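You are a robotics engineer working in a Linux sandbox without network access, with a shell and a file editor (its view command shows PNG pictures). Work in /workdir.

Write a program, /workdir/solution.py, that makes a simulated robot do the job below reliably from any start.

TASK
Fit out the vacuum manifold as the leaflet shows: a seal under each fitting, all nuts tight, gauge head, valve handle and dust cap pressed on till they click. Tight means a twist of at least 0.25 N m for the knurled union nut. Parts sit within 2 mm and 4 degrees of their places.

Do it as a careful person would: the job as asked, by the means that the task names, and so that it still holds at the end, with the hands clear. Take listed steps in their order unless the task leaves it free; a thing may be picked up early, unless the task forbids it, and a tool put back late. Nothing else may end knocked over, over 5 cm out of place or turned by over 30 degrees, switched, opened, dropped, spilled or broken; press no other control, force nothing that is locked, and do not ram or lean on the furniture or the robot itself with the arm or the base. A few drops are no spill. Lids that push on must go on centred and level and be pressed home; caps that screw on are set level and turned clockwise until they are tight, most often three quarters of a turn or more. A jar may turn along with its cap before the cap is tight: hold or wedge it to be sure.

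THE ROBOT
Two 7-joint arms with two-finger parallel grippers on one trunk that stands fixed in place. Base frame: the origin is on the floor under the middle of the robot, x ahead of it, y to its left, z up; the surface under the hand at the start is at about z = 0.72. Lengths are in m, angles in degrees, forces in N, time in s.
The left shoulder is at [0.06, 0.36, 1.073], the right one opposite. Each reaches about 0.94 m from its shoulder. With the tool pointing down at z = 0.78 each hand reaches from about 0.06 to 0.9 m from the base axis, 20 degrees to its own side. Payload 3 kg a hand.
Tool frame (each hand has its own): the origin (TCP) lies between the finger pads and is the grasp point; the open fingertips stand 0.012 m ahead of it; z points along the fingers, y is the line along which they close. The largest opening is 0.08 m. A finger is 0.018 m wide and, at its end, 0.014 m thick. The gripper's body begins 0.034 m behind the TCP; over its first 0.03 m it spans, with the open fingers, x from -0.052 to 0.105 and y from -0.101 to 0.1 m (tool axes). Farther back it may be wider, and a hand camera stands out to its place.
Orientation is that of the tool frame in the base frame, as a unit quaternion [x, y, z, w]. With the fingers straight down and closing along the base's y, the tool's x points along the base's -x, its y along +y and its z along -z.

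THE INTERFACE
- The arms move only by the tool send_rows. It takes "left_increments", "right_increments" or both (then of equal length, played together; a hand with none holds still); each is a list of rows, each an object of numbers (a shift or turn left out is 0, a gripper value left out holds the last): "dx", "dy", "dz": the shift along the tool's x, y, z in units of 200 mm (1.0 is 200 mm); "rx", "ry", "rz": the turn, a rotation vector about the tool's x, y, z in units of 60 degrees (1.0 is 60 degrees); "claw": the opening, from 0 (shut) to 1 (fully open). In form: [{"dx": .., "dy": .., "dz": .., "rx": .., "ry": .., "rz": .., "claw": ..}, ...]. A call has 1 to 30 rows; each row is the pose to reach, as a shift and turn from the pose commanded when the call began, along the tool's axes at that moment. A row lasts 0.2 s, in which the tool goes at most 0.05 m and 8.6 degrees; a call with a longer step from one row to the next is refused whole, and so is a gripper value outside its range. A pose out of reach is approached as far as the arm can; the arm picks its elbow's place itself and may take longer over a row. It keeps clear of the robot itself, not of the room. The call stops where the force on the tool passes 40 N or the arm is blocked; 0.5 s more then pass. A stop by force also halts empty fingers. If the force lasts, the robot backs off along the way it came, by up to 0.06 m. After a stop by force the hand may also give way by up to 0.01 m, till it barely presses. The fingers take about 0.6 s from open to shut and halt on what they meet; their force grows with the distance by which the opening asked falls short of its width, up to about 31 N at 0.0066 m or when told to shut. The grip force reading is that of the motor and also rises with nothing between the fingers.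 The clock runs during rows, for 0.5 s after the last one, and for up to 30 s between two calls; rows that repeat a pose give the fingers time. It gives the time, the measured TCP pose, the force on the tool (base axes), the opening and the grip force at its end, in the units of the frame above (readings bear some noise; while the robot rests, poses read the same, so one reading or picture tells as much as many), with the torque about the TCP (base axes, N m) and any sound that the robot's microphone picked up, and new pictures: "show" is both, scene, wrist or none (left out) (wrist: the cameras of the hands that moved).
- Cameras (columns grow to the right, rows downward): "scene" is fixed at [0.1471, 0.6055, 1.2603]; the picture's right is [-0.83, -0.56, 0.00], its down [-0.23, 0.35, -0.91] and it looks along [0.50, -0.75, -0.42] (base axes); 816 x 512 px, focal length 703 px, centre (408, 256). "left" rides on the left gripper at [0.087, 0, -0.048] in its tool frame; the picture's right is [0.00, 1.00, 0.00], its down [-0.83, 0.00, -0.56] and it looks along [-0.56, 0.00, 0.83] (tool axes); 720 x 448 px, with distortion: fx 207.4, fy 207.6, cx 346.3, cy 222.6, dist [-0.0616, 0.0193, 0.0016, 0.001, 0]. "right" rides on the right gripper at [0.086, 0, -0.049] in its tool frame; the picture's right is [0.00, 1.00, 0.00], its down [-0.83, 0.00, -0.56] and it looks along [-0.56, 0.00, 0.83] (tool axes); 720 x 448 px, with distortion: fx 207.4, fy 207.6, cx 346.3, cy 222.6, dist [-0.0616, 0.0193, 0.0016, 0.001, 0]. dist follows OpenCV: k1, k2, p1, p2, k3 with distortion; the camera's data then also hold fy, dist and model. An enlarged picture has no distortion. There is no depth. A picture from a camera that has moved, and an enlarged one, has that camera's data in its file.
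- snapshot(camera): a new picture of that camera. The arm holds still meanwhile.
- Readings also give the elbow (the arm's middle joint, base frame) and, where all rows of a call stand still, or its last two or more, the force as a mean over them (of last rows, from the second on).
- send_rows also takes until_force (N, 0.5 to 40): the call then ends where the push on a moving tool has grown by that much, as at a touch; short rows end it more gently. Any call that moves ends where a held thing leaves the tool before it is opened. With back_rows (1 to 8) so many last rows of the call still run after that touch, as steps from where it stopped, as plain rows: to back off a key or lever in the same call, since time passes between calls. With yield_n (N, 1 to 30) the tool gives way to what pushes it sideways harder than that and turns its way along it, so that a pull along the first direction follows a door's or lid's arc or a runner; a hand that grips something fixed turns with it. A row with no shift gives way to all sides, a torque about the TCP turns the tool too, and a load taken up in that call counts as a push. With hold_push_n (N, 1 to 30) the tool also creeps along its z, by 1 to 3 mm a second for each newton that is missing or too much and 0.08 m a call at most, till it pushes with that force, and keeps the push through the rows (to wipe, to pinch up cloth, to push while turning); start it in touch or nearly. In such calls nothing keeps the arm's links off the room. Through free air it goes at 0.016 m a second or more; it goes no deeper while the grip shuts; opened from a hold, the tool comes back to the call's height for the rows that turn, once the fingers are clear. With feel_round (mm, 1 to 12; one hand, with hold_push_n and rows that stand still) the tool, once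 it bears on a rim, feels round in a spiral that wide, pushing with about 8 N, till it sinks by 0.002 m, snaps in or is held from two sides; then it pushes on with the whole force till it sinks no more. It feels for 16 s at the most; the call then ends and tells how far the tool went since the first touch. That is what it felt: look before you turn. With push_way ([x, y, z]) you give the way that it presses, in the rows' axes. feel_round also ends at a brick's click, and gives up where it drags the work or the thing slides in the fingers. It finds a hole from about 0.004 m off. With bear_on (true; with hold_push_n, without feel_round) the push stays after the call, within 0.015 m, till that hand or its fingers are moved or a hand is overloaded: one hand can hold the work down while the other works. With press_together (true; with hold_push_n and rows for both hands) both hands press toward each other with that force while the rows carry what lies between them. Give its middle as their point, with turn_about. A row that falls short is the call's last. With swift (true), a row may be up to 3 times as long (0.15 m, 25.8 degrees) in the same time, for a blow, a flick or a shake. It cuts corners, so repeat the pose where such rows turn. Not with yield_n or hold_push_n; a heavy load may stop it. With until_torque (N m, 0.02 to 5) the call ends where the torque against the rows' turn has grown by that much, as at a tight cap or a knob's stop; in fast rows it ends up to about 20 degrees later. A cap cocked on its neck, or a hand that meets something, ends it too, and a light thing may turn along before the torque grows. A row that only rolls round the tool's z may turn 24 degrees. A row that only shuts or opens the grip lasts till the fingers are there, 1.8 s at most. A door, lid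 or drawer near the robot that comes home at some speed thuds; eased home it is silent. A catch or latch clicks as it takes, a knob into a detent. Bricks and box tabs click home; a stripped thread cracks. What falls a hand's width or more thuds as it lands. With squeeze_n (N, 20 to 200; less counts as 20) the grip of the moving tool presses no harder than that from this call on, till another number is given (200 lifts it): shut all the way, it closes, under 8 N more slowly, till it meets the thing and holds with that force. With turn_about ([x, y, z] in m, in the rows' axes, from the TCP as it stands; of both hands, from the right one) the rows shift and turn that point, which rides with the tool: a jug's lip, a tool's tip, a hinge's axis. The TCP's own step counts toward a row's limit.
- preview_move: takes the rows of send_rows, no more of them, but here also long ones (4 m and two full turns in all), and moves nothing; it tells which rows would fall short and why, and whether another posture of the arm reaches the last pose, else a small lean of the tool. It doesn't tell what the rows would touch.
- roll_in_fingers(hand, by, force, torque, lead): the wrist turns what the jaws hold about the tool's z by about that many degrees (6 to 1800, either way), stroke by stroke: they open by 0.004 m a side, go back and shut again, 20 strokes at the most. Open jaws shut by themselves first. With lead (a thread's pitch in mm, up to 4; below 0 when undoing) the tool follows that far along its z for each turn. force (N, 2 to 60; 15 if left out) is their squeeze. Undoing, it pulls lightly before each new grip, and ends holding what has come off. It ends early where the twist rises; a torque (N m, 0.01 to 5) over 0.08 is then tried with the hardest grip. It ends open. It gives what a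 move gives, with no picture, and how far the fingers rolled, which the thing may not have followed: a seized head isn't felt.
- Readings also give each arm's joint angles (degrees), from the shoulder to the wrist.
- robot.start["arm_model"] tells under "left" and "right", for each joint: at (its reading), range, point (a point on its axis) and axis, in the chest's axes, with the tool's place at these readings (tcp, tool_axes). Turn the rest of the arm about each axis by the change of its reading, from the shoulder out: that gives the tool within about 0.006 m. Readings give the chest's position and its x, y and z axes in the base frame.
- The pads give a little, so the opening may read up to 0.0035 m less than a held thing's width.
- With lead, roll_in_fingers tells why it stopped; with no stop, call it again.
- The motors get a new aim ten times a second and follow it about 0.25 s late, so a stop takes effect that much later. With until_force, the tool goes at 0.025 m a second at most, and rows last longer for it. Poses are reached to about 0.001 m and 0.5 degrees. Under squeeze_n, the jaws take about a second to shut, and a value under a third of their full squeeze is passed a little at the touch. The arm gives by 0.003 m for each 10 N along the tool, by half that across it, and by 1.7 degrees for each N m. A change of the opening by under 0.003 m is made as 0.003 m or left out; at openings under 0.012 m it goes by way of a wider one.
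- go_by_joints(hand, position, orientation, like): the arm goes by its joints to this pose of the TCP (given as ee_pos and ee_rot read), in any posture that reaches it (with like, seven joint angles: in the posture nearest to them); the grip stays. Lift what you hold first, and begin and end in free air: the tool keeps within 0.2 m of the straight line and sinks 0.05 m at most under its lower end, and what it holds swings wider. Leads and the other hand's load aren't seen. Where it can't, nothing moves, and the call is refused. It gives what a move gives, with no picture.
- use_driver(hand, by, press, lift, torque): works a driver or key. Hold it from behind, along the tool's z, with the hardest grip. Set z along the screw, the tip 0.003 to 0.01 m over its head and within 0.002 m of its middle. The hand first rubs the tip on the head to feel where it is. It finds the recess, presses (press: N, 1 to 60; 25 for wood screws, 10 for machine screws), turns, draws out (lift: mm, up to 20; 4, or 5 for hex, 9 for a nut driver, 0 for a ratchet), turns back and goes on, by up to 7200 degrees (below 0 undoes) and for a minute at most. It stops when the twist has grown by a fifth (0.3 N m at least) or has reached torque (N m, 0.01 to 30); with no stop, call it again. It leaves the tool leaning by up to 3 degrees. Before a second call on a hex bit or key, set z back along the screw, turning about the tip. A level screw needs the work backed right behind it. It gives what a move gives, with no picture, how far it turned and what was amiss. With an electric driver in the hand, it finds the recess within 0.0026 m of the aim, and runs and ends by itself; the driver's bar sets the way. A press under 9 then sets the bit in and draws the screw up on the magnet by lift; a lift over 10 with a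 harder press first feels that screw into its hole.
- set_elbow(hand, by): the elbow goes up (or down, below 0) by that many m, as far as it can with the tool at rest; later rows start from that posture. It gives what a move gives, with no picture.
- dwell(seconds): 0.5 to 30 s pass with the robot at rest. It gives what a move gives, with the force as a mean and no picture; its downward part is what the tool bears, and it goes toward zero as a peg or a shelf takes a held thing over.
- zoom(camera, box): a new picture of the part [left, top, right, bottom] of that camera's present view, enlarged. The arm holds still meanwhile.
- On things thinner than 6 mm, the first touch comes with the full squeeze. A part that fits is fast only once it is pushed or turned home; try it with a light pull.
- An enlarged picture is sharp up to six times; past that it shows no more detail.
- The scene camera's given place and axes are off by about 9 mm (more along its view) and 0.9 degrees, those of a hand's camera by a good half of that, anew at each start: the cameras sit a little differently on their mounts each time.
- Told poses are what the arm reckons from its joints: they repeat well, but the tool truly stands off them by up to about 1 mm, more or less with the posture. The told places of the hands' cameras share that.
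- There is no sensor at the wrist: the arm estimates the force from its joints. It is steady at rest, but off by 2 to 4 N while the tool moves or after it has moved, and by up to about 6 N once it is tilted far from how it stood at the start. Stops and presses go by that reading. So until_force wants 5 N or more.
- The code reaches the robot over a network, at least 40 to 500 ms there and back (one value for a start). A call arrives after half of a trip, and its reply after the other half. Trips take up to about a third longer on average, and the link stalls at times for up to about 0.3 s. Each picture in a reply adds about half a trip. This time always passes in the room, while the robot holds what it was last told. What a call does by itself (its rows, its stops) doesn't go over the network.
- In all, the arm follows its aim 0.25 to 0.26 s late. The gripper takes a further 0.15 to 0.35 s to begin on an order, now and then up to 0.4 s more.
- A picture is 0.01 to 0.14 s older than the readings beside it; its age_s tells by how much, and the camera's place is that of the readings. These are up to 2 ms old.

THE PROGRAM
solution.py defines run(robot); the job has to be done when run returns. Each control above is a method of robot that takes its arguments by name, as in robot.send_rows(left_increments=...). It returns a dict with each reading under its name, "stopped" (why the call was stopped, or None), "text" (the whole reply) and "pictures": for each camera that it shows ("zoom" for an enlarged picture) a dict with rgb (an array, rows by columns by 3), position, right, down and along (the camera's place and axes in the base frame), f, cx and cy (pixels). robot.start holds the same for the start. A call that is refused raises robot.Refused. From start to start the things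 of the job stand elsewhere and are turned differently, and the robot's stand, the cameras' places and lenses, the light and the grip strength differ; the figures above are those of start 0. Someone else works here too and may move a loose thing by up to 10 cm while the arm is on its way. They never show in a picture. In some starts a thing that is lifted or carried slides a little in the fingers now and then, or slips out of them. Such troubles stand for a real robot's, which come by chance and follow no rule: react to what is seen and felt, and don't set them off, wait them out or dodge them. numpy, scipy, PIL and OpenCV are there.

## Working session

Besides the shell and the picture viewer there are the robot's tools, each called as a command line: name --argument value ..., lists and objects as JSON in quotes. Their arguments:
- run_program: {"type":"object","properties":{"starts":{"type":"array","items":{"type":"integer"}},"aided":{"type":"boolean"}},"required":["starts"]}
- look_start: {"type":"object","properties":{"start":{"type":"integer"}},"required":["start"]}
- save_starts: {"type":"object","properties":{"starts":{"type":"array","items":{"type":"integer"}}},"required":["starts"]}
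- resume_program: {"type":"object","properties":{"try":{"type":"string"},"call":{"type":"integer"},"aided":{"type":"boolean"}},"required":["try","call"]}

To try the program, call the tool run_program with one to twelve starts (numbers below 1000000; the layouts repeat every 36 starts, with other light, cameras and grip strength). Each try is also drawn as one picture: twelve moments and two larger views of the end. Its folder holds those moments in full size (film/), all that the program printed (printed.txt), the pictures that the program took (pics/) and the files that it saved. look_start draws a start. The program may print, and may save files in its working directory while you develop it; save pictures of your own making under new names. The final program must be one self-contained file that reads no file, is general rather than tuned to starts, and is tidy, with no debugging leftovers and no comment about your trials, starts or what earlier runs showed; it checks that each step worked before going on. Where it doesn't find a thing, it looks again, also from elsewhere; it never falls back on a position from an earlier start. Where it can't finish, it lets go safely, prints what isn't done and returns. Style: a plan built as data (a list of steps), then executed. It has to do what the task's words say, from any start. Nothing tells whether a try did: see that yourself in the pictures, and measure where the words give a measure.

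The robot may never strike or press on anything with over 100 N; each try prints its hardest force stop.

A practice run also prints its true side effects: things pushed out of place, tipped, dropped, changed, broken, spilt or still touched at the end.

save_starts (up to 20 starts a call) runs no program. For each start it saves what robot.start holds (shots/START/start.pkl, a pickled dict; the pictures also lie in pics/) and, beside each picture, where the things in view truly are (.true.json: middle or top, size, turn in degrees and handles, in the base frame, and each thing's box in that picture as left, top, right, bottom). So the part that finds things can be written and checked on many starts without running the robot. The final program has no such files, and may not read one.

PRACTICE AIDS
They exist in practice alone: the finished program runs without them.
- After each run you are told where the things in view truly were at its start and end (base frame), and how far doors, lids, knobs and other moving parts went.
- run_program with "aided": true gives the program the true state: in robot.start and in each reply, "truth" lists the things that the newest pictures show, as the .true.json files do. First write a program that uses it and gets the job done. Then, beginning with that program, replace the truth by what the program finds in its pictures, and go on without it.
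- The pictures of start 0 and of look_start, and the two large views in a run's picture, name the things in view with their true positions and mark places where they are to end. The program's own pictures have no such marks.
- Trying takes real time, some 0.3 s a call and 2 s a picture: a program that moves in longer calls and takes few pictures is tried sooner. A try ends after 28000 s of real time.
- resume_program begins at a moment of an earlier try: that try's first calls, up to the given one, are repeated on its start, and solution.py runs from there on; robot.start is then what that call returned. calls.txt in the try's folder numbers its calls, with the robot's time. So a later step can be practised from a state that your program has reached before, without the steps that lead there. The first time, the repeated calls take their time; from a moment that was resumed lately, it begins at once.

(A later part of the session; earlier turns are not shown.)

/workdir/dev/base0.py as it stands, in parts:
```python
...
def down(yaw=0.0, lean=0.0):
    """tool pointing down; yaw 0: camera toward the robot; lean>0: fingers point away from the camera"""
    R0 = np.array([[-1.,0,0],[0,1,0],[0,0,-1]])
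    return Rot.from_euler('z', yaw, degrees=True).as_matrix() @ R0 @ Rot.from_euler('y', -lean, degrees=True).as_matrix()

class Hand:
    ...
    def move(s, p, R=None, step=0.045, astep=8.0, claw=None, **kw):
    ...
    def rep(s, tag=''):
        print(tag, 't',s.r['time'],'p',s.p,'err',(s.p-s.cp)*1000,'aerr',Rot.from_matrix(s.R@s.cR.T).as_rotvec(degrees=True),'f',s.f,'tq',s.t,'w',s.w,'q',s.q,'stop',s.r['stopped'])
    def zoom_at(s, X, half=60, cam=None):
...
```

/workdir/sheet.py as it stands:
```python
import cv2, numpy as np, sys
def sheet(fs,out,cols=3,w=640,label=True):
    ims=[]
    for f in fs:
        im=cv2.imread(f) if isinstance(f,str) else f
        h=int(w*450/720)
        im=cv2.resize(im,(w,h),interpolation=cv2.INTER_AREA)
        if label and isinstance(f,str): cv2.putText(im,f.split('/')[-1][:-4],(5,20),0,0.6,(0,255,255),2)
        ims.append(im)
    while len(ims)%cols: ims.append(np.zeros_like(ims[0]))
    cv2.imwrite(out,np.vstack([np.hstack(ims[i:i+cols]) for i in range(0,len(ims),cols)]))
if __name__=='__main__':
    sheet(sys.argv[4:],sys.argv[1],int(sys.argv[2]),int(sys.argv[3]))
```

View /workdir/v/a.png

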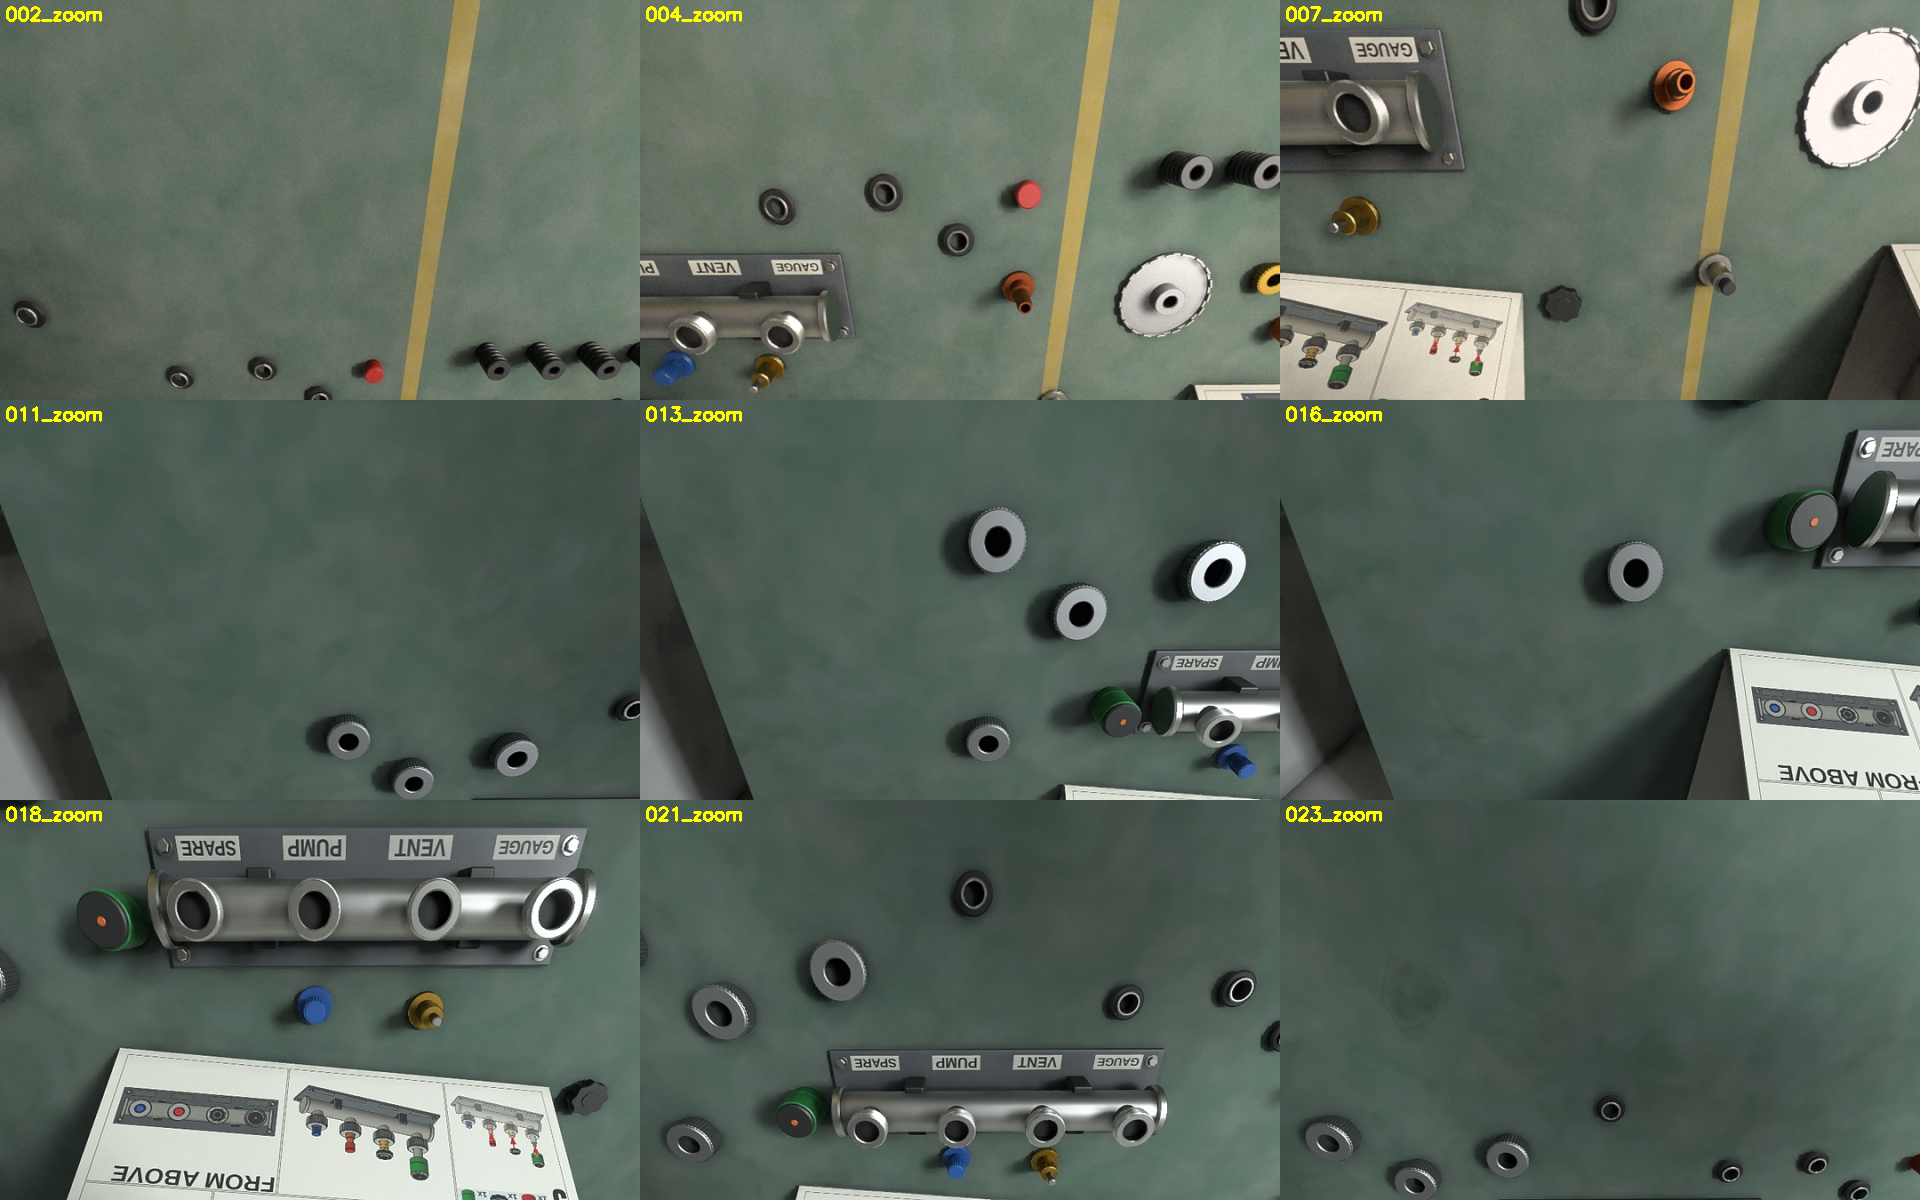

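```bash
cd /workdir && cat > dev/e4.py <<'E'
def run(robot):
    R=Hand(robot,'right'); L=Hand(robot,'left')
    out=[]
    def shot(h,name,X,half):
        z=h.zoom_at(X,half)
        out.append((h.side,name,X,z,h.r))
    L.move([0.40,0.35,1.05])
    todo=[('nut',[0.607,-0.375,0.72],0.023),('head',[0.548,-0.238,0.72],0.044),('cap',[0.462,-0.085,0.72],0.02),('handle',[0.596,-0.014,0.72],0.015),('sensor',[0.672,0.01,0.72],0.054),('seal',[0.667,-0.057,0.72],0.012),('stub',[0.657,-0.145,0.72],0.034),('valve',[0.786,-0.401,0.72],0.048),('port',[0.775,-0.24,0.77],0.02)]
    def views(h,name,X,hh):
        X=np.array(X); C=X+[0,0,hh/2]
        for yaw,back,up in ((0,0,0.085),(70,0.03,0.075),(-70,-0.03,0.10),(0,0.07,0.06)):
            Rr=down(yaw); p=X+Rr[:,0]*back+[0,0,up+hh*0.5]; p[2]=max(p[2],0.80)
            h.move(p,Rr); h.rep(name)
            shot(h,name,C,62 if up>0.08 else 75)
        h.move(h.cp+[0,0,0.05])
    for t in todo: views(R,*t)
    R.move([0.4,-0.45,1.0])
    views(L,'barb',[0.808,0.065,0.72],0.054); views(L,'nut',[0.631,0.084,0.72],0.023)
    L.move([0.5,0.1,0.95])
    for w in (1,0.5,0):
        L.move(L.cp,claw=w); L.move(L.cp); shot(L,'fingers',L.p+[0,0,0.0],130)
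    pickle.dump(out,open('views.pkl','wb'))
E
cat dev/base0.py dev/e4.py > solution.py
```

```text
(no output)
```

run_program --starts '[0]' --aided true

```text
start 0: the program ran to its end; ended at 163 s after 111 calls; force stops 0; side effects: none; picture: runs/007_start0/film.png
truly, at the start (base frame, m): centring seal middle [0.75, 0.109, 0.726], turned -126.0 degrees; sensor tube middle [0.672, 0.01, 0.747], turned -148.0 degrees; centring seal middle [0.754, 0.24, 0.726], turned -31.0 degrees; brass vent valve middle [0.786, -0.401, 0.744], turned -115.0 degrees; centring seal middle [0.842, 0.157, 0.726], turned -38.0 degrees; copper hose barb middle [0.808, 0.065, 0.747], turned -21.0 degrees; centring seal middle [0.667, -0.057, 0.726], turned 20.0 degrees; blue blanking stub middle [0.657, -0.145, 0.737], turned -22.0 degrees; knurled union nut middle [0.631, 0.084, 0.731], turned 172.0 degrees; knurled union nut middle [0.607, -0.375, 0.731], turned 98.0 degrees; knurled union nut middle [0.891, -0.489, 0.731], turned -152.0 degrees; knurled union nut middle [0.656, -0.251, 0.731], turned 33.0 degrees; green gauge head middle [0.548, -0.238, 0.742], turned 153.0 degrees; black valve handle middle [0.596, -0.014, 0.727], turned -157.0 degrees; red dust cap middle [0.462, -0.085, 0.73], turned 134.0 degrees; black grooved roller middle [0.655, 0.302, 0.74], turned -90.0 degrees
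truly, at the end (base frame, m): centring seal middle [0.75, 0.109, 0.726], turned -126.0 degrees; sensor tube middle [0.672, 0.01, 0.747], turned -148.0 degrees; centring seal middle [0.754, 0.24, 0.726], turned -31.0 degrees; brass vent valve middle [0.786, -0.401, 0.744], turned -115.0 degrees; centring seal middle [0.842, 0.157, 0.726], turned -38.0 degrees; copper hose barb middle [0.808, 0.065, 0.747], turned -21.0 degrees; centring seal middle [0.667, -0.057, 0.726], turned 20.0 degrees; blue blanking stub middle [0.657, -0.145, 0.737], turned -22.0 degrees; knurled union nut middle [0.631, 0.084, 0.731], turned 172.0 degrees; knurled union nut middle [0.632, -0.426, 0.731], turned 104.0 degrees; knurled union nut middle [0.891, -0.489, 0.731], turned -152.0 degrees; knurled union nut middle [0.656, -0.251, 0.731], turned 33.0 degrees; green gauge head middle [0.548, -0.238, 0.742], turned 153.0 degrees; black valve handle middle [0.596, -0.014, 0.727], turned -157.0 degrees; red dust cap middle [0.462, -0.085, 0.73], turned 134.0 degrees; black grooved roller middle [0.655, 0.302, 0.74], turned -90.0 degrees
5, 181, 409, 258] (450, 720, 3) {'position': array([0.5424, 0.0818, 0.8641]), 'right': array([-0.0087,  1.    ,  0.0039]), 'down': array([0.8258, 0.005 , 0.5639]), 'along': array([ 0.5639,  0.0081, -0.8258]), 'f': 1194.3, 'cx': 356.4, 'cy': 243.5, 'age_s': 0.049}
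nut t 145.1 p [0.6205 0.0545 0.8066] err [-0.2394 -1.3092  0.1   ] aerr [-0.2815 -0.1971  0.4627] f [-0.8  2.8 -1.3] tq [-0.14  0.08  0.07] w 0.0799 q [ 34.3  37.4  -5.9 106.7   6.3  36.1  94.9] stop None
zoom [272, 213, 422, 306] (450, 720, 3) {'position': array([ 0.59  , -0.0281,  0.8546]), 'right': array([-0.9413,  0.3376, -0.0033]), 'down': array([0.278 , 0.7809, 0.5593]), 'along': array([ 0.1914,  0.5256, -0.8289]), 'f': 980.4, 'cx': 357.2, 'cy': 48.0, 'age_s': 0.023}
nut t 149.8 p [0.6411 0.0551 0.831 ] err [-0.1606 -0.7092 -0.5   ] aerr [0.0376 0.2534 0.1098] f [-1.5  1.9 -0.1] tq [-0.07  0.01  0.07] w 0.0799 q [  8.   39.5  21.6 101.6 -20.   42.9 -30. ] stop None
zoom [285, 137, 409, 214] (450, 720, 3) {'position': array([0.6102, 0.1368, 0.8788]), 'right': array([ 0.9383,  0.3456, -0.0042]), 'down': array([ 0.2882, -0.7757,  0.5614]), 'along': array([ 0.1907, -0.528 , -0.8275]), 'f': 1184.6, 'cx': 356.4, 'cy': 498.0, 'age_s': 0.035}
nut t 152.7 p [0.5607 0.083  0.8003] err [-0.3 -1.   0.3] aerr [-0.2292 -0.2292  0.573 ] f [ 0.3  0.8 -1.1] tq [ 0.03  0.17 -0.1 ] w 0.0799 q [ 20.6  30.1   7.8 121.9  -8.1  28.2  34.9] stop None
zoom [272, 248, 422, 341] (450, 720, 3) {'position': array([0.4723, 0.0824, 0.8477]), 'right': array([-0.0046,  1.    , -0.0041]), 'down': array([0.8251, 0.0061, 0.5649]), 'along': array([ 0.5649, -0.0009, -0.8251]), 'f': 972.6, 'cx': 357.2, 'cy': -118.1, 'age_s': 0.052}
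zoom [216, 248, 476, 409] (450, 720, 3) {'position': array([0.4114, 0.0977, 0.9974]), 'right': array([-0.0026,  1.    , -0.0036]), 'down': array([0.8254, 0.0042, 0.5645]), 'along': array([ 0.5645, -0.0015, -0.8254]), 'f': 548.8, 'cx': 362.1, 'cy': -66.2, 'age_s': 0.024}
zoom [216, 248, 476, 409] (450, 720, 3) {'position': array([0.4114, 0.0977, 0.9974]), 'right': array([-0.0026,  1.    , -0.0036]), 'down': array([0.8254, 0.0042, 0.5645]), 'along': array([ 0.5645, -0.0015, -0.8254]), 'f': 548.8, 'cx': 362.1, 'cy': -66.2, 'age_s': 0.024}
zoom [216, 248, 476, 409] (450, 720, 3) {'position': array([0.4114, 0.0977, 0.9975]), 'right': array([-0.0026,  1.    , -0.0037]), 'down': array([0.8254, 0.0042, 0.5645]), 'along': array([ 0.5645, -0.0015, -0.8254]), 'f': 548.8, 'cx': 362.1, 'cy': -66.2, 'age_s': 0.046}
```

```bash
cd /workdir; d=$(ls -d runs/* | tail -1); echo $d; python3 sheet.py v/a.png 8 250 $(ls $d/pics/*zoom.png)
```

```text
runs/007_start0
```

View /workdir/v/a.png

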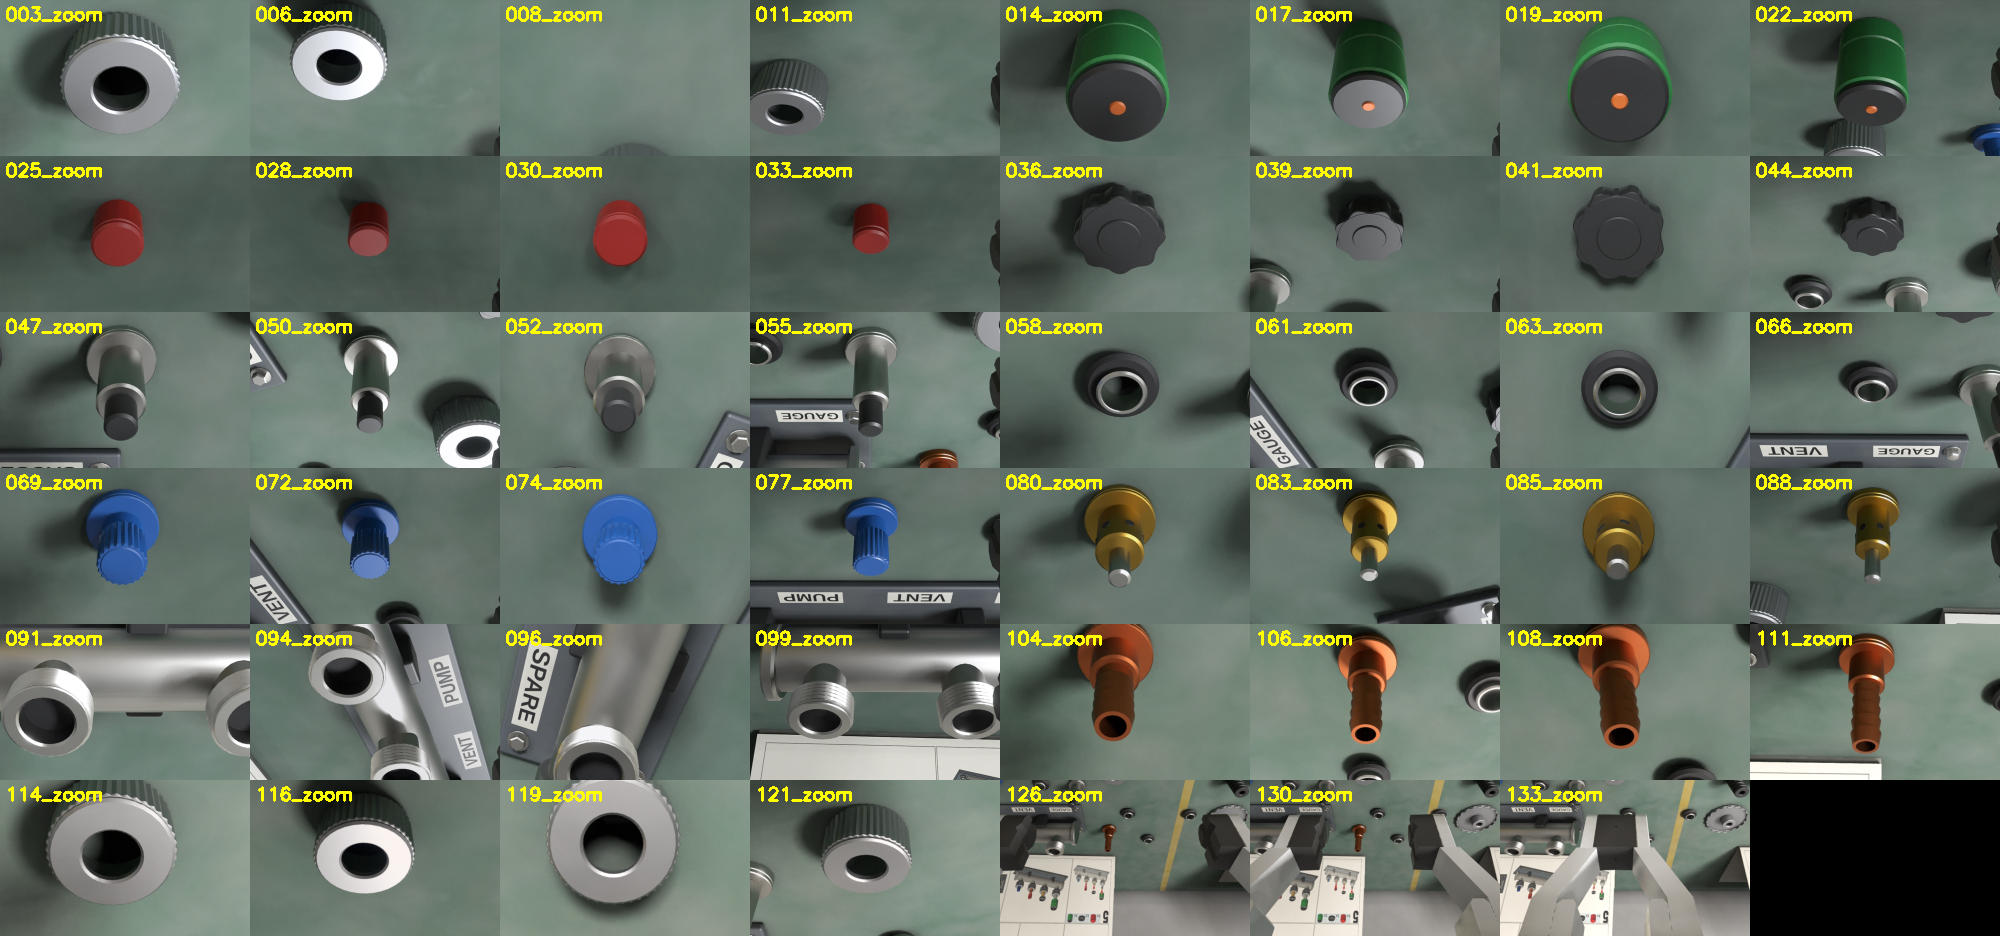

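```bash
mkdir -p /workdir/src && cd /workdir && cat > src/a_head.py <<'E'
"""Fit out the vacuum manifold: four seals, four fittings, four union nuts and three push-on tops."""
from dataclasses import dataclass, field

import cv2
import numpy as np
from scipy.optimize import least_squares
from scipy.spatial import cKDTree
from scipy.spatial.transform import Rotation

MM = 0.001
UP = np.array([0.0, 0.0, 1.0])
TABLE = 0.72


def unit(v):
    return np.asarray(v, float) / np.linalg.norm(v)


def spin(vector):
    """The rotation matrix of a rotation vector given in degrees."""
    return Rotation.from_rotvec(vector, degrees=True).as_matrix()


def rotation_vector(matrix):
    return Rotation.from_matrix(matrix).as_rotvec(degrees=True)


def angle_between(a, b):
    return float(np.degrees(np.arctan2(np.linalg.norm(np.cross(a, b)), np.dot(a, b))))


def across(axis):
    """Two unit vectors square to the axis and to each other."""
    u = unit(np.cross(axis, [0.0, 1.0, 0.0] if abs(axis[1]) < 0.8 else [1.0, 0.0, 0.0]))
    return u, np.cross(axis, u)

E
cat > src/b_shape.py <<'E'

# ---------------------------------------------------------------- the parts' shapes

class Shape:
    """A turned part. Its section is a closed line of (radius, height) in mm; a third entry marks a crisp rim."""

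    CELL = 0.1 * MM

    def __init__(self, section):
        self.section = np.array([p[:2] for p in section], float) * MM
        self.rims = self.section[[len(p) > 2 for p in section]]
        self.radius, self.height = self.section.max(axis=0)
        self.lowest = self.section[:, 1].min()
        size = (np.array([self.height - self.lowest, self.radius]) / self.CELL).astype(int) + 1
        solid = np.zeros(size + 2, np.uint8)
        cv2.fillPoly(solid, [np.round((self.section - [0, self.lowest]) / self.CELL + [0, 1]).astype(np.int32)], 1)
        self.solid = cv2.erode(solid, np.ones((3, 3), np.uint8)).astype(bool)
        self.walls = [(a, b) for a, b in zip(self.section, np.roll(self.section, -1, axis=0))
                      if b[1] - a[1] > 2.5 * MM and min(a[0], b[0]) > 0]

    def hides(self, base, axis, points, eye):
        """Which of the points this part hides from the eye."""
        ray = eye - points
        ray /= np.linalg.norm(ray, axis=1, keepdims=True)
        start = points - base
        reach = np.hypot(self.radius, (self.height - self.lowest) / 2)
        nearest = np.sum(((self.height + self.lowest) / 2 * axis - start) * ray, axis=1)
        first = np.maximum(nearest - reach, 0.35 * MM)
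        steps = first[:, None] + np.maximum(nearest + reach - first, 0)[:, None] * np.linspace(0, 1, 48) ** 1.5
        h = (start @ axis)[:, None] + steps * (ray @ axis)[:, None]
        squared = np.sum(start ** 2, axis=1)[:, None] + 2 * steps * np.sum(start * ray, axis=1)[:, None] + steps ** 2
        r = np.sqrt(np.maximum(squared - h * h, 0))
        row = np.clip((h - self.lowest) / self.CELL + 1.5, 0, self.solid.shape[0] - 1).astype(int)
        col = np.minimum(r / self.CELL + 0.5, self.solid.shape[1] - 1).astype(int)
        return self.solid[row, col].any(axis=1)

    def outline(self, base, axis, eye, step):
        """Points about a step apart, with their tangents, along the rims and flanks that the eye sees."""
        view = eye - base
        rise = view @ axis
        off = np.linalg.norm(view - rise * axis)
        u = (view - rise * axis) / off if off > 1e-6 else across(axis)[0]
        v = np.cross(axis, u)
        points, tangents = [], []
        for r, h in self.rims:
            a = np.linspace(0, 2 * np.pi, max(12, int(2 * np.pi * r / step)), endpoint=False)[:, None]
            points.append(base + h * axis + r * (np.cos(a) * u + np.sin(a) * v))
            tangents.append(np.cos(a) * v - np.sin(a) * u)
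        for (r0, h0), (r1, h1) in self.walls:
            cos = (r0 + (r1 - r0) / (h1 - h0) * (rise - h0)) / max(off, 1e-9)
            if abs(cos) < 0.9:
                count = max(2, int((h1 - h0) / step))
                t = (np.arange(count)[:, None] + 0.5) / count
                for side in (-1, 1):
                    out = cos * u + side * np.sqrt(1 - cos * cos) * v
                    run = (r1 - r0) * out + (h1 - h0) * axis
                    points.append(base + r0 * out + h0 * axis + t * run)
                    tangents.append(np.tile(unit(run), (count, 1)))
        points, tangents = np.vstack(points), np.vstack(tangents)
        seen = ~self.hides(base, axis, points, eye)
        return points[seen], tangents[seen]


RIM = "rim"
FLANGE = [(0, 4.5), (10.5, 4.5), (10.5, 0.8), (11.3, 0, RIM), (14.9, 0), (15.5, 0.6, RIM), (15.5, 6.4, RIM), (14.9, 7, RIM)]
SHAPES = {
    "port": Shape([(10.5, -14), (12.5, -14), (16.3, -14), (17, -13.3), (17, -1), (16, 0, RIM), (11.5, 0, RIM), (10.5, -1, RIM)]),
    "seal": Shape([(8, 0.3), (8.3, 0, RIM), (9.3, 0, RIM), (10, 0.8, RIM), (10, 4), (13.7, 4, RIM), (15, 6, RIM), (13.7, 8, RIM), (10, 8), (10, 11.2, RIM),
                   (9.3, 12, RIM), (8.3, 12, RIM), (8, 11.7)]),
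    "sensor": Shape(FLANGE + [(9.5, 7, RIM), (9.5, 39, RIM), (8.5, 40, RIM), (6, 40, RIM), (6, 53, RIM), (5, 54, RIM), (0, 54)]),
    "valve": Shape(FLANGE + [(9.5, 7, RIM), (9.5, 32.5, RIM), (8, 34, RIM), (4, 34, RIM), (4, 47, RIM), (3, 48, RIM), (0, 48)]),
    "barb": Shape(FLANGE + [(9, 7, RIM), (9, 22, RIM), (7, 26), (6.5, 50), (6, 54, RIM), (4.3, 54, RIM), (4.3, 44), (0, 44)]),
    "stub": Shape(FLANGE + [(8.5, 7, RIM), (8.5, 16), (9.2, 16), (9.2, 33.5), (8.5, 33.5), (7.9, 34, RIM), (0, 34)]),
    "nut": Shape([(18.5, 0, RIM), (21.4, 0, RIM), (22, 0.6), (22, 2), (22.7, 2), (22.7, 20.8), (22, 20.8), (22, 21.7, RIM), (20.9, 22.8, RIM),
                  (11.5, 22.8, RIM), (10.5, 21.8, RIM), (10.5, 18.8, RIM), (18.5, 18.8)]),
    "head": Shape([(0, 13), (6.3, 13), (6.3, 0, RIM), (18.4, 0), (19, 0.6, RIM), (19, 39, RIM), (18, 40, RIM), (17.3, 40), (17.3, 42.3, RIM), (16.3, 43.3, RIM),
                   (3, 43.3, RIM), (2.5, 44, RIM), (0, 44)]),
    "handle": Shape([(0, 11), (4.2, 11), (4.2, 0, RIM), (9, 0, RIM), (9, 3), (16.6, 3, RIM), (16.6, 14, RIM), (8.5, 14, RIM), (8, 15, RIM), (0, 15)]),
    "cap": Shape([(0, 16), (7, 16), (7, 0, RIM), (9.5, 0), (10, 0.5, RIM), (10, 16.5, RIM), (10, 19, RIM), (9, 20, RIM), (0, 20)]),
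}

E
cat > src/c_view.py <<'E'

# ---------------------------------------------------------------- pictures

class View:
    """An enlarged picture from a hand camera, with its edges."""

    def __init__(self, picture, mount=np.zeros(6)):
        self.rgb = picture["rgb"]
        self.f, self.centre = picture["f"], np.array([picture["cx"], picture["cy"]]) - 0.5
        self.told_axes = Rotation.from_matrix(np.array([picture[k] for k in ("right", "down", "along")]).T).as_matrix()
        self.told_eye = np.array(picture["position"], float)
        self.size = np.array(self.rgb.shape[1::-1])
        self.remount(mount)
        self.find_edges()

    def remount(self, mount):
        """Correct the told camera pose by a shift and a turn in the camera's own axes."""
        self.eye = self.told_eye + self.told_axes @ mount[:3]
        self.axes = self.told_axes @ spin(mount[3:])

    def find_edges(self):
        image = np.log(cv2.GaussianBlur(self.rgb.astype(np.float32), (0, 0), 0.9) + 30)
        gx = cv2.Scharr(image, -1, 1, 0, scale=1 / 32)
        gy = cv2.Scharr(image, -1, 0, 1, scale=1 / 32)
        xx, yy, xy = (gx * gx).sum(2), (gy * gy).sum(2), (gx * gy).sum(2)
        strength = np.sqrt(np.hypot(xx - yy, 2 * xy))
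        angle = 0.5 * np.arctan2(2 * xy, xx - yy)
        floor = max(0.008, 2.6 * float(np.percentile(strength, 35)))
        nx, ny = np.cos(angle), np.sin(angle)
        cols, rows = np.meshgrid(*(np.arange(n, dtype=np.float32) for n in self.size))
        ahead = cv2.remap(strength, cols + nx, rows + ny, cv2.INTER_LINEAR, borderValue=9)
        behind = cv2.remap(strength, cols - nx, rows - ny, cv2.INTER_LINEAR, borderValue=9)
        crest = (strength > floor) & (strength >= ahead) & (strength > behind)
        s, a, b = strength[crest], ahead[crest], behind[crest]
        self.normals = np.column_stack([nx[crest], ny[crest]]).astype(float)
        self.edges = np.column_stack([cols[crest], rows[crest]]) + self.normals * (0.5 * (a - b) / (2 * s - a - b))[:, None]
        self.weights = s * s / (s * s + (1.8 * floor) ** 2)
        self.tree = cKDTree(self.edges)
        self.bearing = np.zeros(strength.shape + (2,), np.float32)
        self.bearing[crest] = self.weights[:, None] * np.column_stack([np.cos(2 * angle[crest]), np.sin(2 * angle[crest])])
        self.blurred = {}

    def project(self, points):
        local = (points - self.eye) @ self.axes
        return local[..., :2] / np.maximum(local[..., 2:], 1e-3) * self.f + self.centre

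    def rays(self, pixels):
        flat = (np.asarray(pixels, float) - self.centre) / self.f
        return np.concatenate([flat, np.ones(flat.shape[:-1] + (1,))], axis=-1) @ self.axes.T

    def on_level(self, pixels, z):
        rays = self.rays(pixels)
        return self.eye + rays * ((z - self.eye[2]) / np.minimum(rays[..., 2:], -0.05))

    def shows(self, pixels, margin=2):
        return np.all((pixels >= margin) & (pixels <= self.size - 1 - margin), axis=-1)

    def scale(self, point):
        """Pixels to the metre at a point."""
        return self.f / max((point - self.eye) @ self.axes[:, 2], 0.02)

    def trace(self, shape, base, axis, step, screens=()):
        """The part's outline where the picture can show it: points, pixels and normals."""
        points, tangents = shape.outline(base, axis, self.eye, step)
        pixels = self.project(points)
        keep = self.shows(pixels)
        for screen in screens:
            keep[keep] = ~screen(points[keep], self.eye)
        run = self.project(points[keep] + 1e-5 * tangents[keep]) - pixels[keep]
        run /= np.linalg.norm(run, axis=1, keepdims=True) + 1e-12
        return points[keep], pixels[keep], run[:, ::-1] * [-1, 1], keep.mean()

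    def agreement(self, pixels, normals, blur):
        """How well edges of like direction lie along outlines (last axes: point, coordinate); 1 is a perfect match."""
        blur = round(blur, 1)
        if blur not in self.blurred:
            self.blurred[blur] = cv2.GaussianBlur(self.bearing, (0, 0), blur) * (2.5 * blur)
        flat = pixels.reshape(-1, pixels.shape[-2], 2).astype(np.float32)
        found = cv2.remap(self.blurred[blur], flat, None, cv2.INTER_LINEAR)
        wanted = np.column_stack([normals[:, 0] ** 2 - normals[:, 1] ** 2, 2 * normals[:, 0] * normals[:, 1]])
        return np.clip((found * wanted).sum(-1), -0.3, 1.0).mean(-1).reshape(pixels.shape[:-2])

    def match(self, pixels, normals, gate):
        """For each outline point, how far along its normal the nearest edge of like direction lies, and its weight."""
        far, index = self.tree.query(pixels, k=10, distance_upper_bound=gate + 1.0)
        index = np.minimum(index, len(self.edges) - 1)
        alike = np.abs(np.einsum("nkc,nc->nk", self.normals[index], normals)) > 0.92
        far = np.where(alike, far, np.inf)
        best = far.argmin(axis=1)
        rows = np.arange(len(pixels))
        chosen = index[rows, best]
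        gap = np.sum((self.edges[chosen] - pixels) * normals, axis=1)
        weight = np.isfinite(far[rows, best]) * np.clip(1 - (gap / gate) ** 2, 0, 1) ** 2 * self.weights[chosen]
        return gap, weight

    def sweep(self, shape, base, axis, shifts, blur, screens=()):
        """The shift of the part that fits the edges best, and how well."""
        points, _, normals, _ = self.trace(shape, base, axis, max(1.5 * MM, 4 / self.scale(base)), screens)
        if len(points) < 12:
            return base, 0.0
        scores = np.concatenate([self.agreement(self.project(points + chunk[:, None]), normals, blur)
                                 for chunk in np.array_split(shifts, len(shifts) // 2000 + 1)])
        return base + shifts[scores.argmax()], float(scores.max())

    def settle(self, shape, base, axis, slack, tilt=0.0, screens=(), gates=(3.0, 2.2, 1.6, 1.2, 1.2)):
        """Draw the outline onto the nearest edges. Slack is how far the part may move along x, y, z, or a matrix of such ways."""
        ways = np.diag(slack) if np.ndim(slack) == 1 else np.asarray(slack)
        moved = np.zeros(5)
        step = max(0.7 * MM, 2.5 / self.scale(base))
        score = share = 0.0
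        for gate in gates:
            points, pixels, normals, share = self.trace(shape, base, axis, step, screens)
            if len(points) < 12:
                return base, axis, 0.0, share
            gap, weight = self.match(pixels, normals, gate)
            score = float(weight.mean())
            pivot = base + shape.height / 2 * axis
            turns = np.radians(tilt) * np.array(across(axis))
            motions = [np.broadcast_to(w, points.shape) for w in ways] + [np.cross(t, points - pivot) for t in turns]
            slopes = np.column_stack([np.sum((self.project(points + 0.01 * m) - pixels) * normals, axis=1) / 0.01 for m in motions])
            firm = slopes.T * weight / 1.5 ** 2
            change = np.linalg.solve(firm @ slopes + np.eye(5), firm @ gap - moved)
            moved += change
            axis = spin(np.degrees(change[3:] @ turns)) @ axis
            base = pivot + change[:3] @ ways - shape.height / 2 * axis
        return base, axis, score, share


def lattice(*ways):
    """All shifts made of steps along some directions; each way is (direction, reach, step)."""
    shifts = np.zeros((1, 3))
    for direction, reach, step in ways:
        count = int(round(reach / step))
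        line = np.arange(-count, count + 1)[:, None] * step * np.asarray(direction, float)
        shifts = (shifts[:, None] + line).reshape(-1, 3)
    return shifts


def locate(view, shape, base, axis=UP, reach=6 * MM, depth=6 * MM, tilt=0.0, screens=()):
    """Fit a part that is within reach of base as the camera sees it, and within depth along the line of sight."""
    sight = unit(base + shape.height / 2 * axis - view.eye)
    u, v = across(sight)
    pixel = 1 / view.scale(base)
    coarse = max(1.5, round(reach / pixel / 24, 1))
    base, _ = view.sweep(shape, base, axis, lattice((u, reach, 1.4 * coarse * pixel), (v, reach, 1.4 * coarse * pixel), (sight, depth, max(depth / 2, MM))), coarse, screens)
    base, _ = view.sweep(shape, base, axis, lattice((u, 2 * coarse * pixel, 1.2 * pixel), (v, 2 * coarse * pixel, 1.2 * pixel), (sight, depth / 2, max(depth / 6, MM / 2))), 1.2, screens)
    return view.settle(shape, base, axis, np.array([5 * MM * u, 5 * MM * v, depth * sight]), tilt, screens)

E
cat > vis.py <<'E'
import glob,pickle,json,time
for _f in sorted(glob.glob('/workdir/src/*.py')): exec(compile(open(_f).read(),_f,'exec'))
np.set_printoptions(precision=4, suppress=True, linewidth=170)
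def draw(view,items,k=1,crop=None,gamma=0.8):
    im=(255*(view.rgb[...,::-1]/255.)**gamma).astype(np.uint8)
    im=cv2.resize(im,None,fx=k,fy=k,interpolation=cv2.INTER_CUBIC)
    allp=[]
    for it in items:
        shape,base,axis=it[:3]
        p,px,n,_=view.trace(shape,base,axis,max(0.7*MM,3/view.scale(base)),it[3] if len(it)>3 else ())
        if not len(p): continue
        g,w=view.match(px,n,1.2); allp.append(px)
        for q,ww in zip(px,w):
            cv2.circle(im,tuple(np.round(((q+0.5)*k-0.5)*8).astype(int)),8 if k>1 else 5,(0,255,0) if ww>0.2 else (255,0,255),-1,cv2.LINE_AA,3)
    if crop:
        c=((np.vstack(allp).min(0)+np.vstack(allp).max(0))/2*k)
        im=cv2.getRectSubPix(im,crop,tuple(float(x) for x in c))
    return im
def tile(ims,cols,out):
    ims=list(ims)
    while len(ims)%cols: ims.append(np.zeros_like(ims[0]))
    cv2.imwrite(out,np.vstack([np.hstack(ims[i:i+cols]) for i in range(0,len(ims),cols)]))
E
cat > t1.py <<'E'
from vis import *
D=pickle.load(open('runs/007_start0/views.pkl','rb'))
ims=[]
for i,(side,name,X,z,r) in enumerate(D):
    if name=='fingers': continue
    t=time.time()
    v=View(z); sh=SHAPES[name]; b=np.array([X[0],X[1],0.72]) if name!='port' else np.array([0.79,-0.265,0.795])
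    b2,a,s,sh_=locate(v,sh,b,reach=(10 if name!='port' else 20)*MM,depth=8*MM)
    print(i,side,name,(b2-b)*1000,round(s,2),round(sh_,2),round(time.time()-t,2))
    ims.append(draw(v,[(sh,b2,a)],1,(400,450)))
tile(ims[0::4],4,'v/a.png')
E
python3 t1.py
```

```text
0 right nut [ 1.9262 -2.7345 -5.3366] 0.38 1.0 0.34
1 right nut [ 8.4782 -3.7293 -7.9318] 0.05 1.0 0.27
2 right nut [0.9814 0.6834 0.697 ] 0.02 1.0 0.29
3 right nut [ -8.4139 -11.1334   5.2027] 0.06 1.0 0.26
4 right head [ 2.667  -2.6685 -6.2387] 0.35 1.0 0.32
5 right head [ 3.5977  1.9778 -6.2812] 0.39 1.0 0.3
6 right head [-1.5158 -3.7017 -7.1669] 0.3 1.0 0.33
7 right head [ 2.9703 -2.6396 -6.7496] 0.41 1.0 0.28
8 right cap [ 1.3513 -2.9509 -5.1322] 0.43 1.0 0.15
9 right cap [ 3.2358  0.6412 -5.1216] 0.63 1.0 0.15
10 right cap [-2.075  -3.0216 -5.4651] 0.55 1.0 0.16
11 right cap [ 1.3065 -2.8602 -4.9943] 0.62 1.0 0.14
12 right handle [  4.9067  -2.6844 -11.3887] 0.25 1.0 0.19
13 right handle [  4.6333   5.532  -10.6652] 0.3 1.0 0.17
14 right handle [-3.3596 -0.3921 -0.8137] 0.29 1.0 0.19
15 right handle [  7.6358  -2.328  -10.2077] 0.3 1.0 0.19
16 right sensor [ 2.0771 -2.1025 -7.1428] 0.53 1.0 0.31
17 right sensor [ 2.8518  2.424  -6.7221] 0.54 1.0 0.29
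18 right sensor [-2.5475 -3.5833 -7.782 ] 0.51 1.0 0.29
19 right sensor [ 2.0248 -2.3114 -6.1868] 0.61 1.0 0.27
20 right seal [ 2.1805 -2.3933 -6.4954] 0.43 1.0 0.23
21 right seal [ 3.4554  2.5979 -6.6225] 0.46 1.0 0.22
22 right seal [-1.9615 -3.0818 -6.5223] 0.4 1.0 0.23
23 right seal [ 4.0159 -2.9554 -7.5043] 0.39 1.0 0.19
24 right stub [ 1.5806 -2.6453 -5.5303] 0.56 1.0 0.22
25 right stub [ 2.722   0.8327 -5.6374] 0.61 1.0 0.21
26 right stub [-2.2341 -3.9335 -6.7183] 0.56 1.0 0.2
27 right stub [ 0.9364 -3.0091 -5.1444] 0.62 1.0 0.22
28 right valve [ 2.7653 -2.3912 -7.1502] 0.46 1.0 0.28
29 right valve [ 3.1981  2.1319 -6.7554] 0.45 1.0 0.29
30 right valve [-1.8313 -3.4673 -8.0105] 0.45 1.0 0.28
31 right valve [ 2.5848 -2.3779 -6.2104] 0.49 1.0 0.27
32 right port [-10.6349  -5.4786  -8.6524] 0.45 1.0 0.22
33 right port [-10.8857   1.788   -8.2695] 0.7 1.0 0.23
34 right port [-16.5356  -7.9718 -10.2034] 0.5 0.56 0.16
35 right port [-9.3784 -5.6247 -6.9167] 0.69 1.0 0.2
36 left barb [-9.9745 -4.4905  1.043 ] 0.31 0.89 0.28
37 left barb [-0.5402 -9.8343  1.4046] 0.47 1.0 0.28
38 left barb [-4.8032 -8.9565  1.301 ] 0.41 0.95 0.26
39 left barb [-10.2434  -4.5599   2.0963] 0.46 1.0 0.26
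40 left nut [-10.4206  -5.2505   2.7136] 0.27 1.0 0.33
41 left nut [ -0.1117 -12.3095   3.4571] 0.37 1.0 0.3
42 left nut [-8.1786  6.5504  2.4756] 0.36 0.96 0.29
43 left nut [-11.092   -5.1417   3.3339] 0.4 1.0 0.23
```

View /workdir/v/a.png

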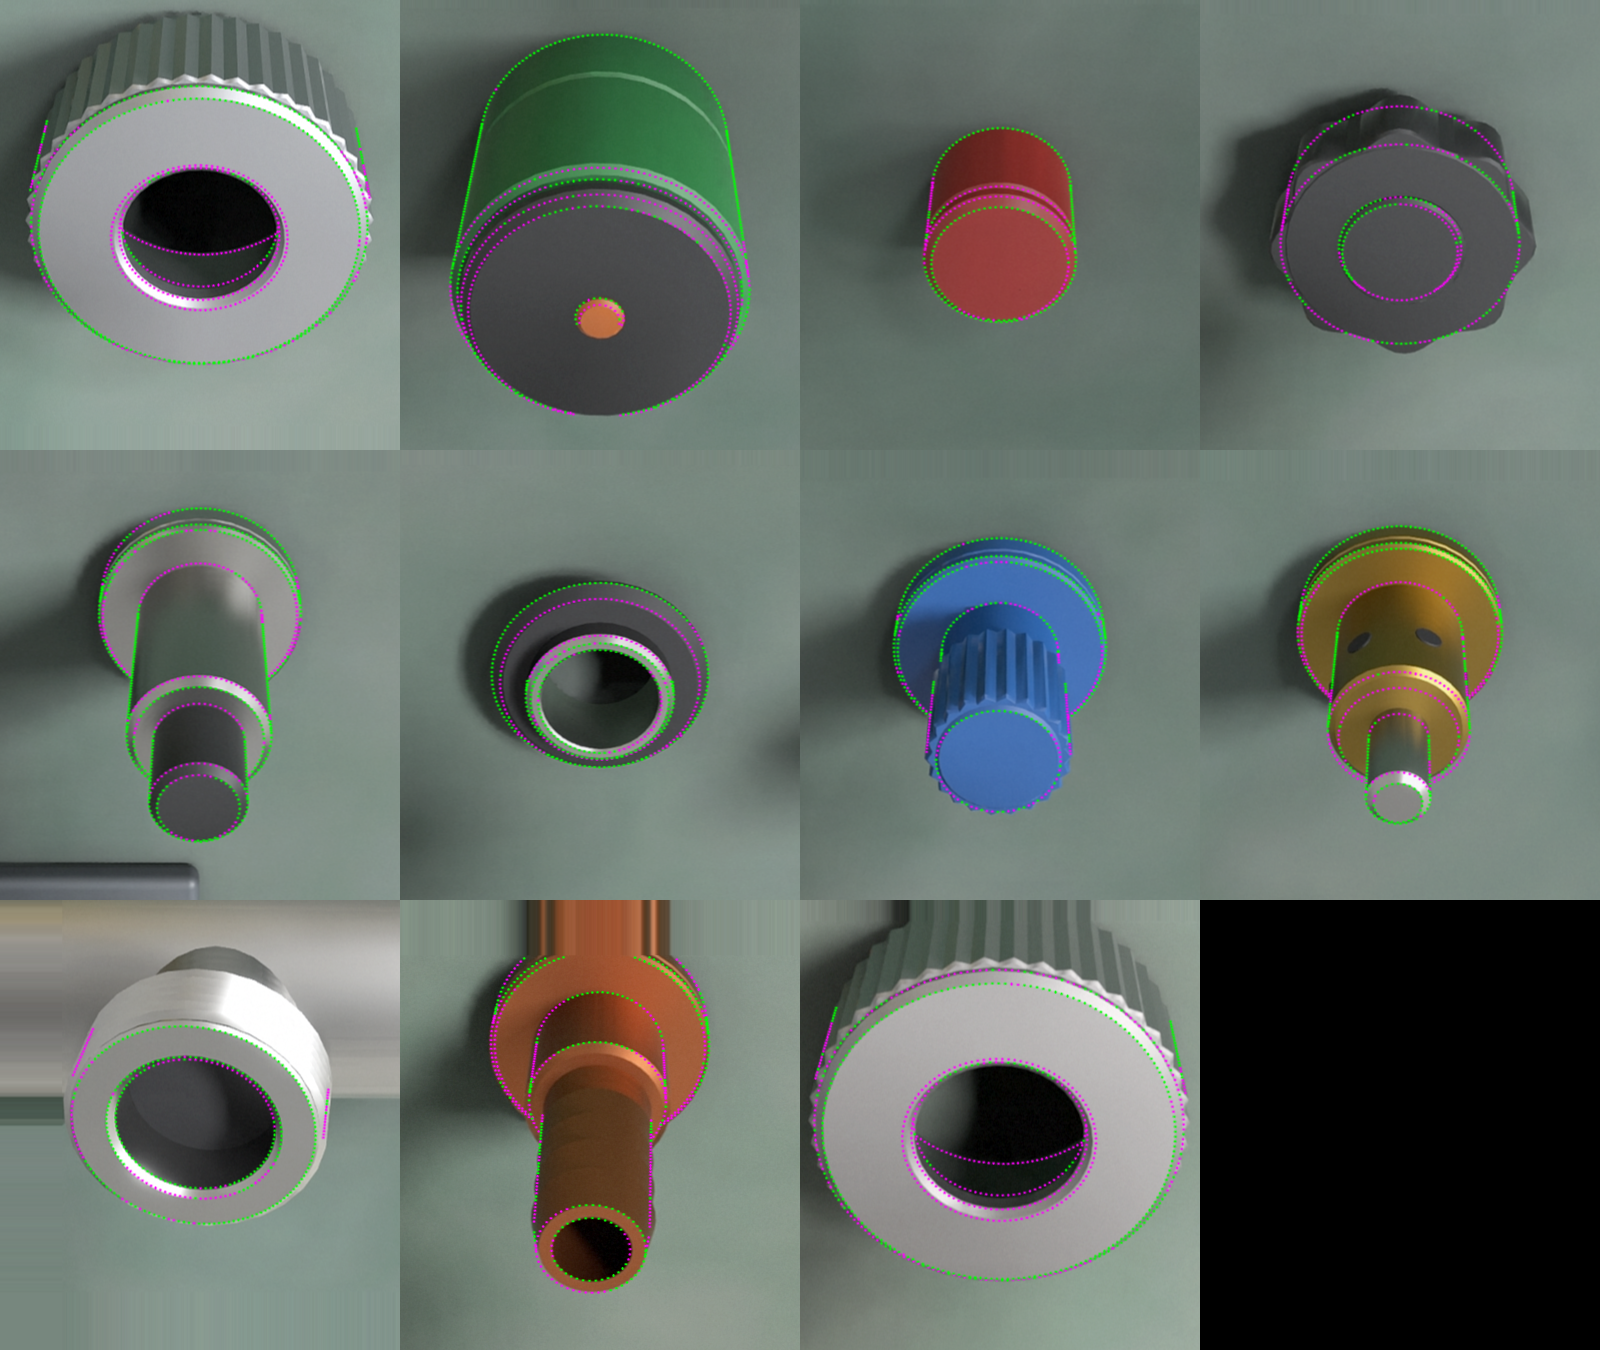

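```bash
cd /workdir && cat > t2.py <<'E'
from vis import *
D=pickle.load(open('runs/007_start0/views.pkl','rb'))
obs=[]
for i,(side,name,X,z,r) in enumerate(D):
    if name=='fingers' or i in (1,2,3): continue
    v=View(z); sh=SHAPES[name]; b=np.array([X[0],X[1],0.72]) if name!='port' else np.array([0.79,-0.265,0.795])
    b2,a,s,sh_=locate(v,sh,b,reach=(12 if name!='port' else 20)*MM,depth=8*MM)
    obs.append(dict(side=side,name=name,v=v,loc=(b2+UP*sh.height*0.7-v.eye)@v.axes,h=sh.height*0.7,b=b))
res={}
for side in ('right','left'):
    O=[o for o in obs if o['side']==side and o['name']!='handle']
    names=sorted({o['name'] for o in O})
    def f(x):
        r=[]
        for o in O:
            o['v'].remount(np.r_[x[:3]*MM,x[3:6]]); k=names.index(o['name'])
            P=o['b']+x[6+3*k:9+3*k]*MM+UP*o['h']
            l=(P-o['v'].eye)@o['v'].axes; e=(l-o['loc'])/MM; s=unit(l)
            r+=list((e-s*(e@s))/0.15+s*(e@s)/1.5)
        for k,n in enumerate(names):
            if n!='port': r.append(x[8+3*k]/0.4)
        return np.r_[r,x[3:6]/1.0]
    s=least_squares(f,np.zeros(6+3*len(names)),loss='soft_l1')
    print(side,s.x[:6]); print(names,s.x[6:].reshape(-1,3)); print(f(s.x)[:3*len(O)].reshape(-1,3).round(1).tolist())
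    res[side]=(np.r_[s.x[:3]*MM,s.x[3:6]],{n:s.x[6+3*k:9+3*k]*MM for k,n in enumerate(names)})
pickle.dump(res,open('cal0.pkl','wb'))
E
python3 t2.py
```

```text
right [ 1.5074  2.7288 -7.0018  0.4834  0.4699  0.0193]
['cap', 'head', 'nut', 'port', 'seal', 'sensor', 'stub', 'valve'] [[ -0.2442   0.1069   0.0162]
 [ -0.03     0.2588  -0.0063]
 [ -0.1742   0.0724   0.0872]
 [-15.4156  -1.9344   0.879 ]
 [ -0.4022   0.4787  -0.078 ]
 [ -0.9841   0.562    0.0138]
 [ -0.6463  -0.086    0.1133]
 [ -0.3468   0.5181  -0.1463]]
[[-0.0, -0.1, 0.9], [0.8, -0.5, 0.2], [-0.5, -0.9, 0.1], [-0.3, -0.8, -0.4], [-0.6, 2.7, -1.3], [1.6, 1.7, 1.2], [1.3, -0.2, 1.1], [-0.0, 0.5, 1.2], [-0.5, -0.1, 1.1], [-0.9, 0.4, -0.4], [0.5, 0.3, -0.4], [0.7, -0.3, -0.8], [-0.3, -0.7, -0.1], [0.1, 0.6, 0.2], [-0.2, -1.6, -0.1], [-1.0, -0.0, 0.3], [1.5, 0.2, -1.3], [-1.7, -0.2, 0.7], [0.0, 0.7, 0.5], [0.2, -1.2, -0.1], [-0.3, 0.3, 0.8], [0.5, -0.3, -0.4], [-0.6, 0.9, -0.2], [-0.2, 0.7, -0.6], [-0.3, -0.8, 0.1], [1.1, 0.6, -2.5], [-0.0, -1.4, -2.3], [-0.2, 1.3, -3.4], [1.6, -2.4, -1.8]]
left [3.6427 7.1465 7.2674 0.2343 0.2634 0.1322]
['barb', 'nut'] [[-1.4176 -0.1796 -0.0101]
 [-0.665  -0.8756  0.0135]]
[[-0.4, -0.6, -1.0], [-1.2, 1.0, -1.1], [-0.1, -0.9, -0.9], [0.6, -0.3, -0.5], [-0.3, -0.2, 0.3], [0.7, 0.8, 0.8], [0.7, 0.3, 0.3], [-0.2, -0.1, 0.9]]
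```

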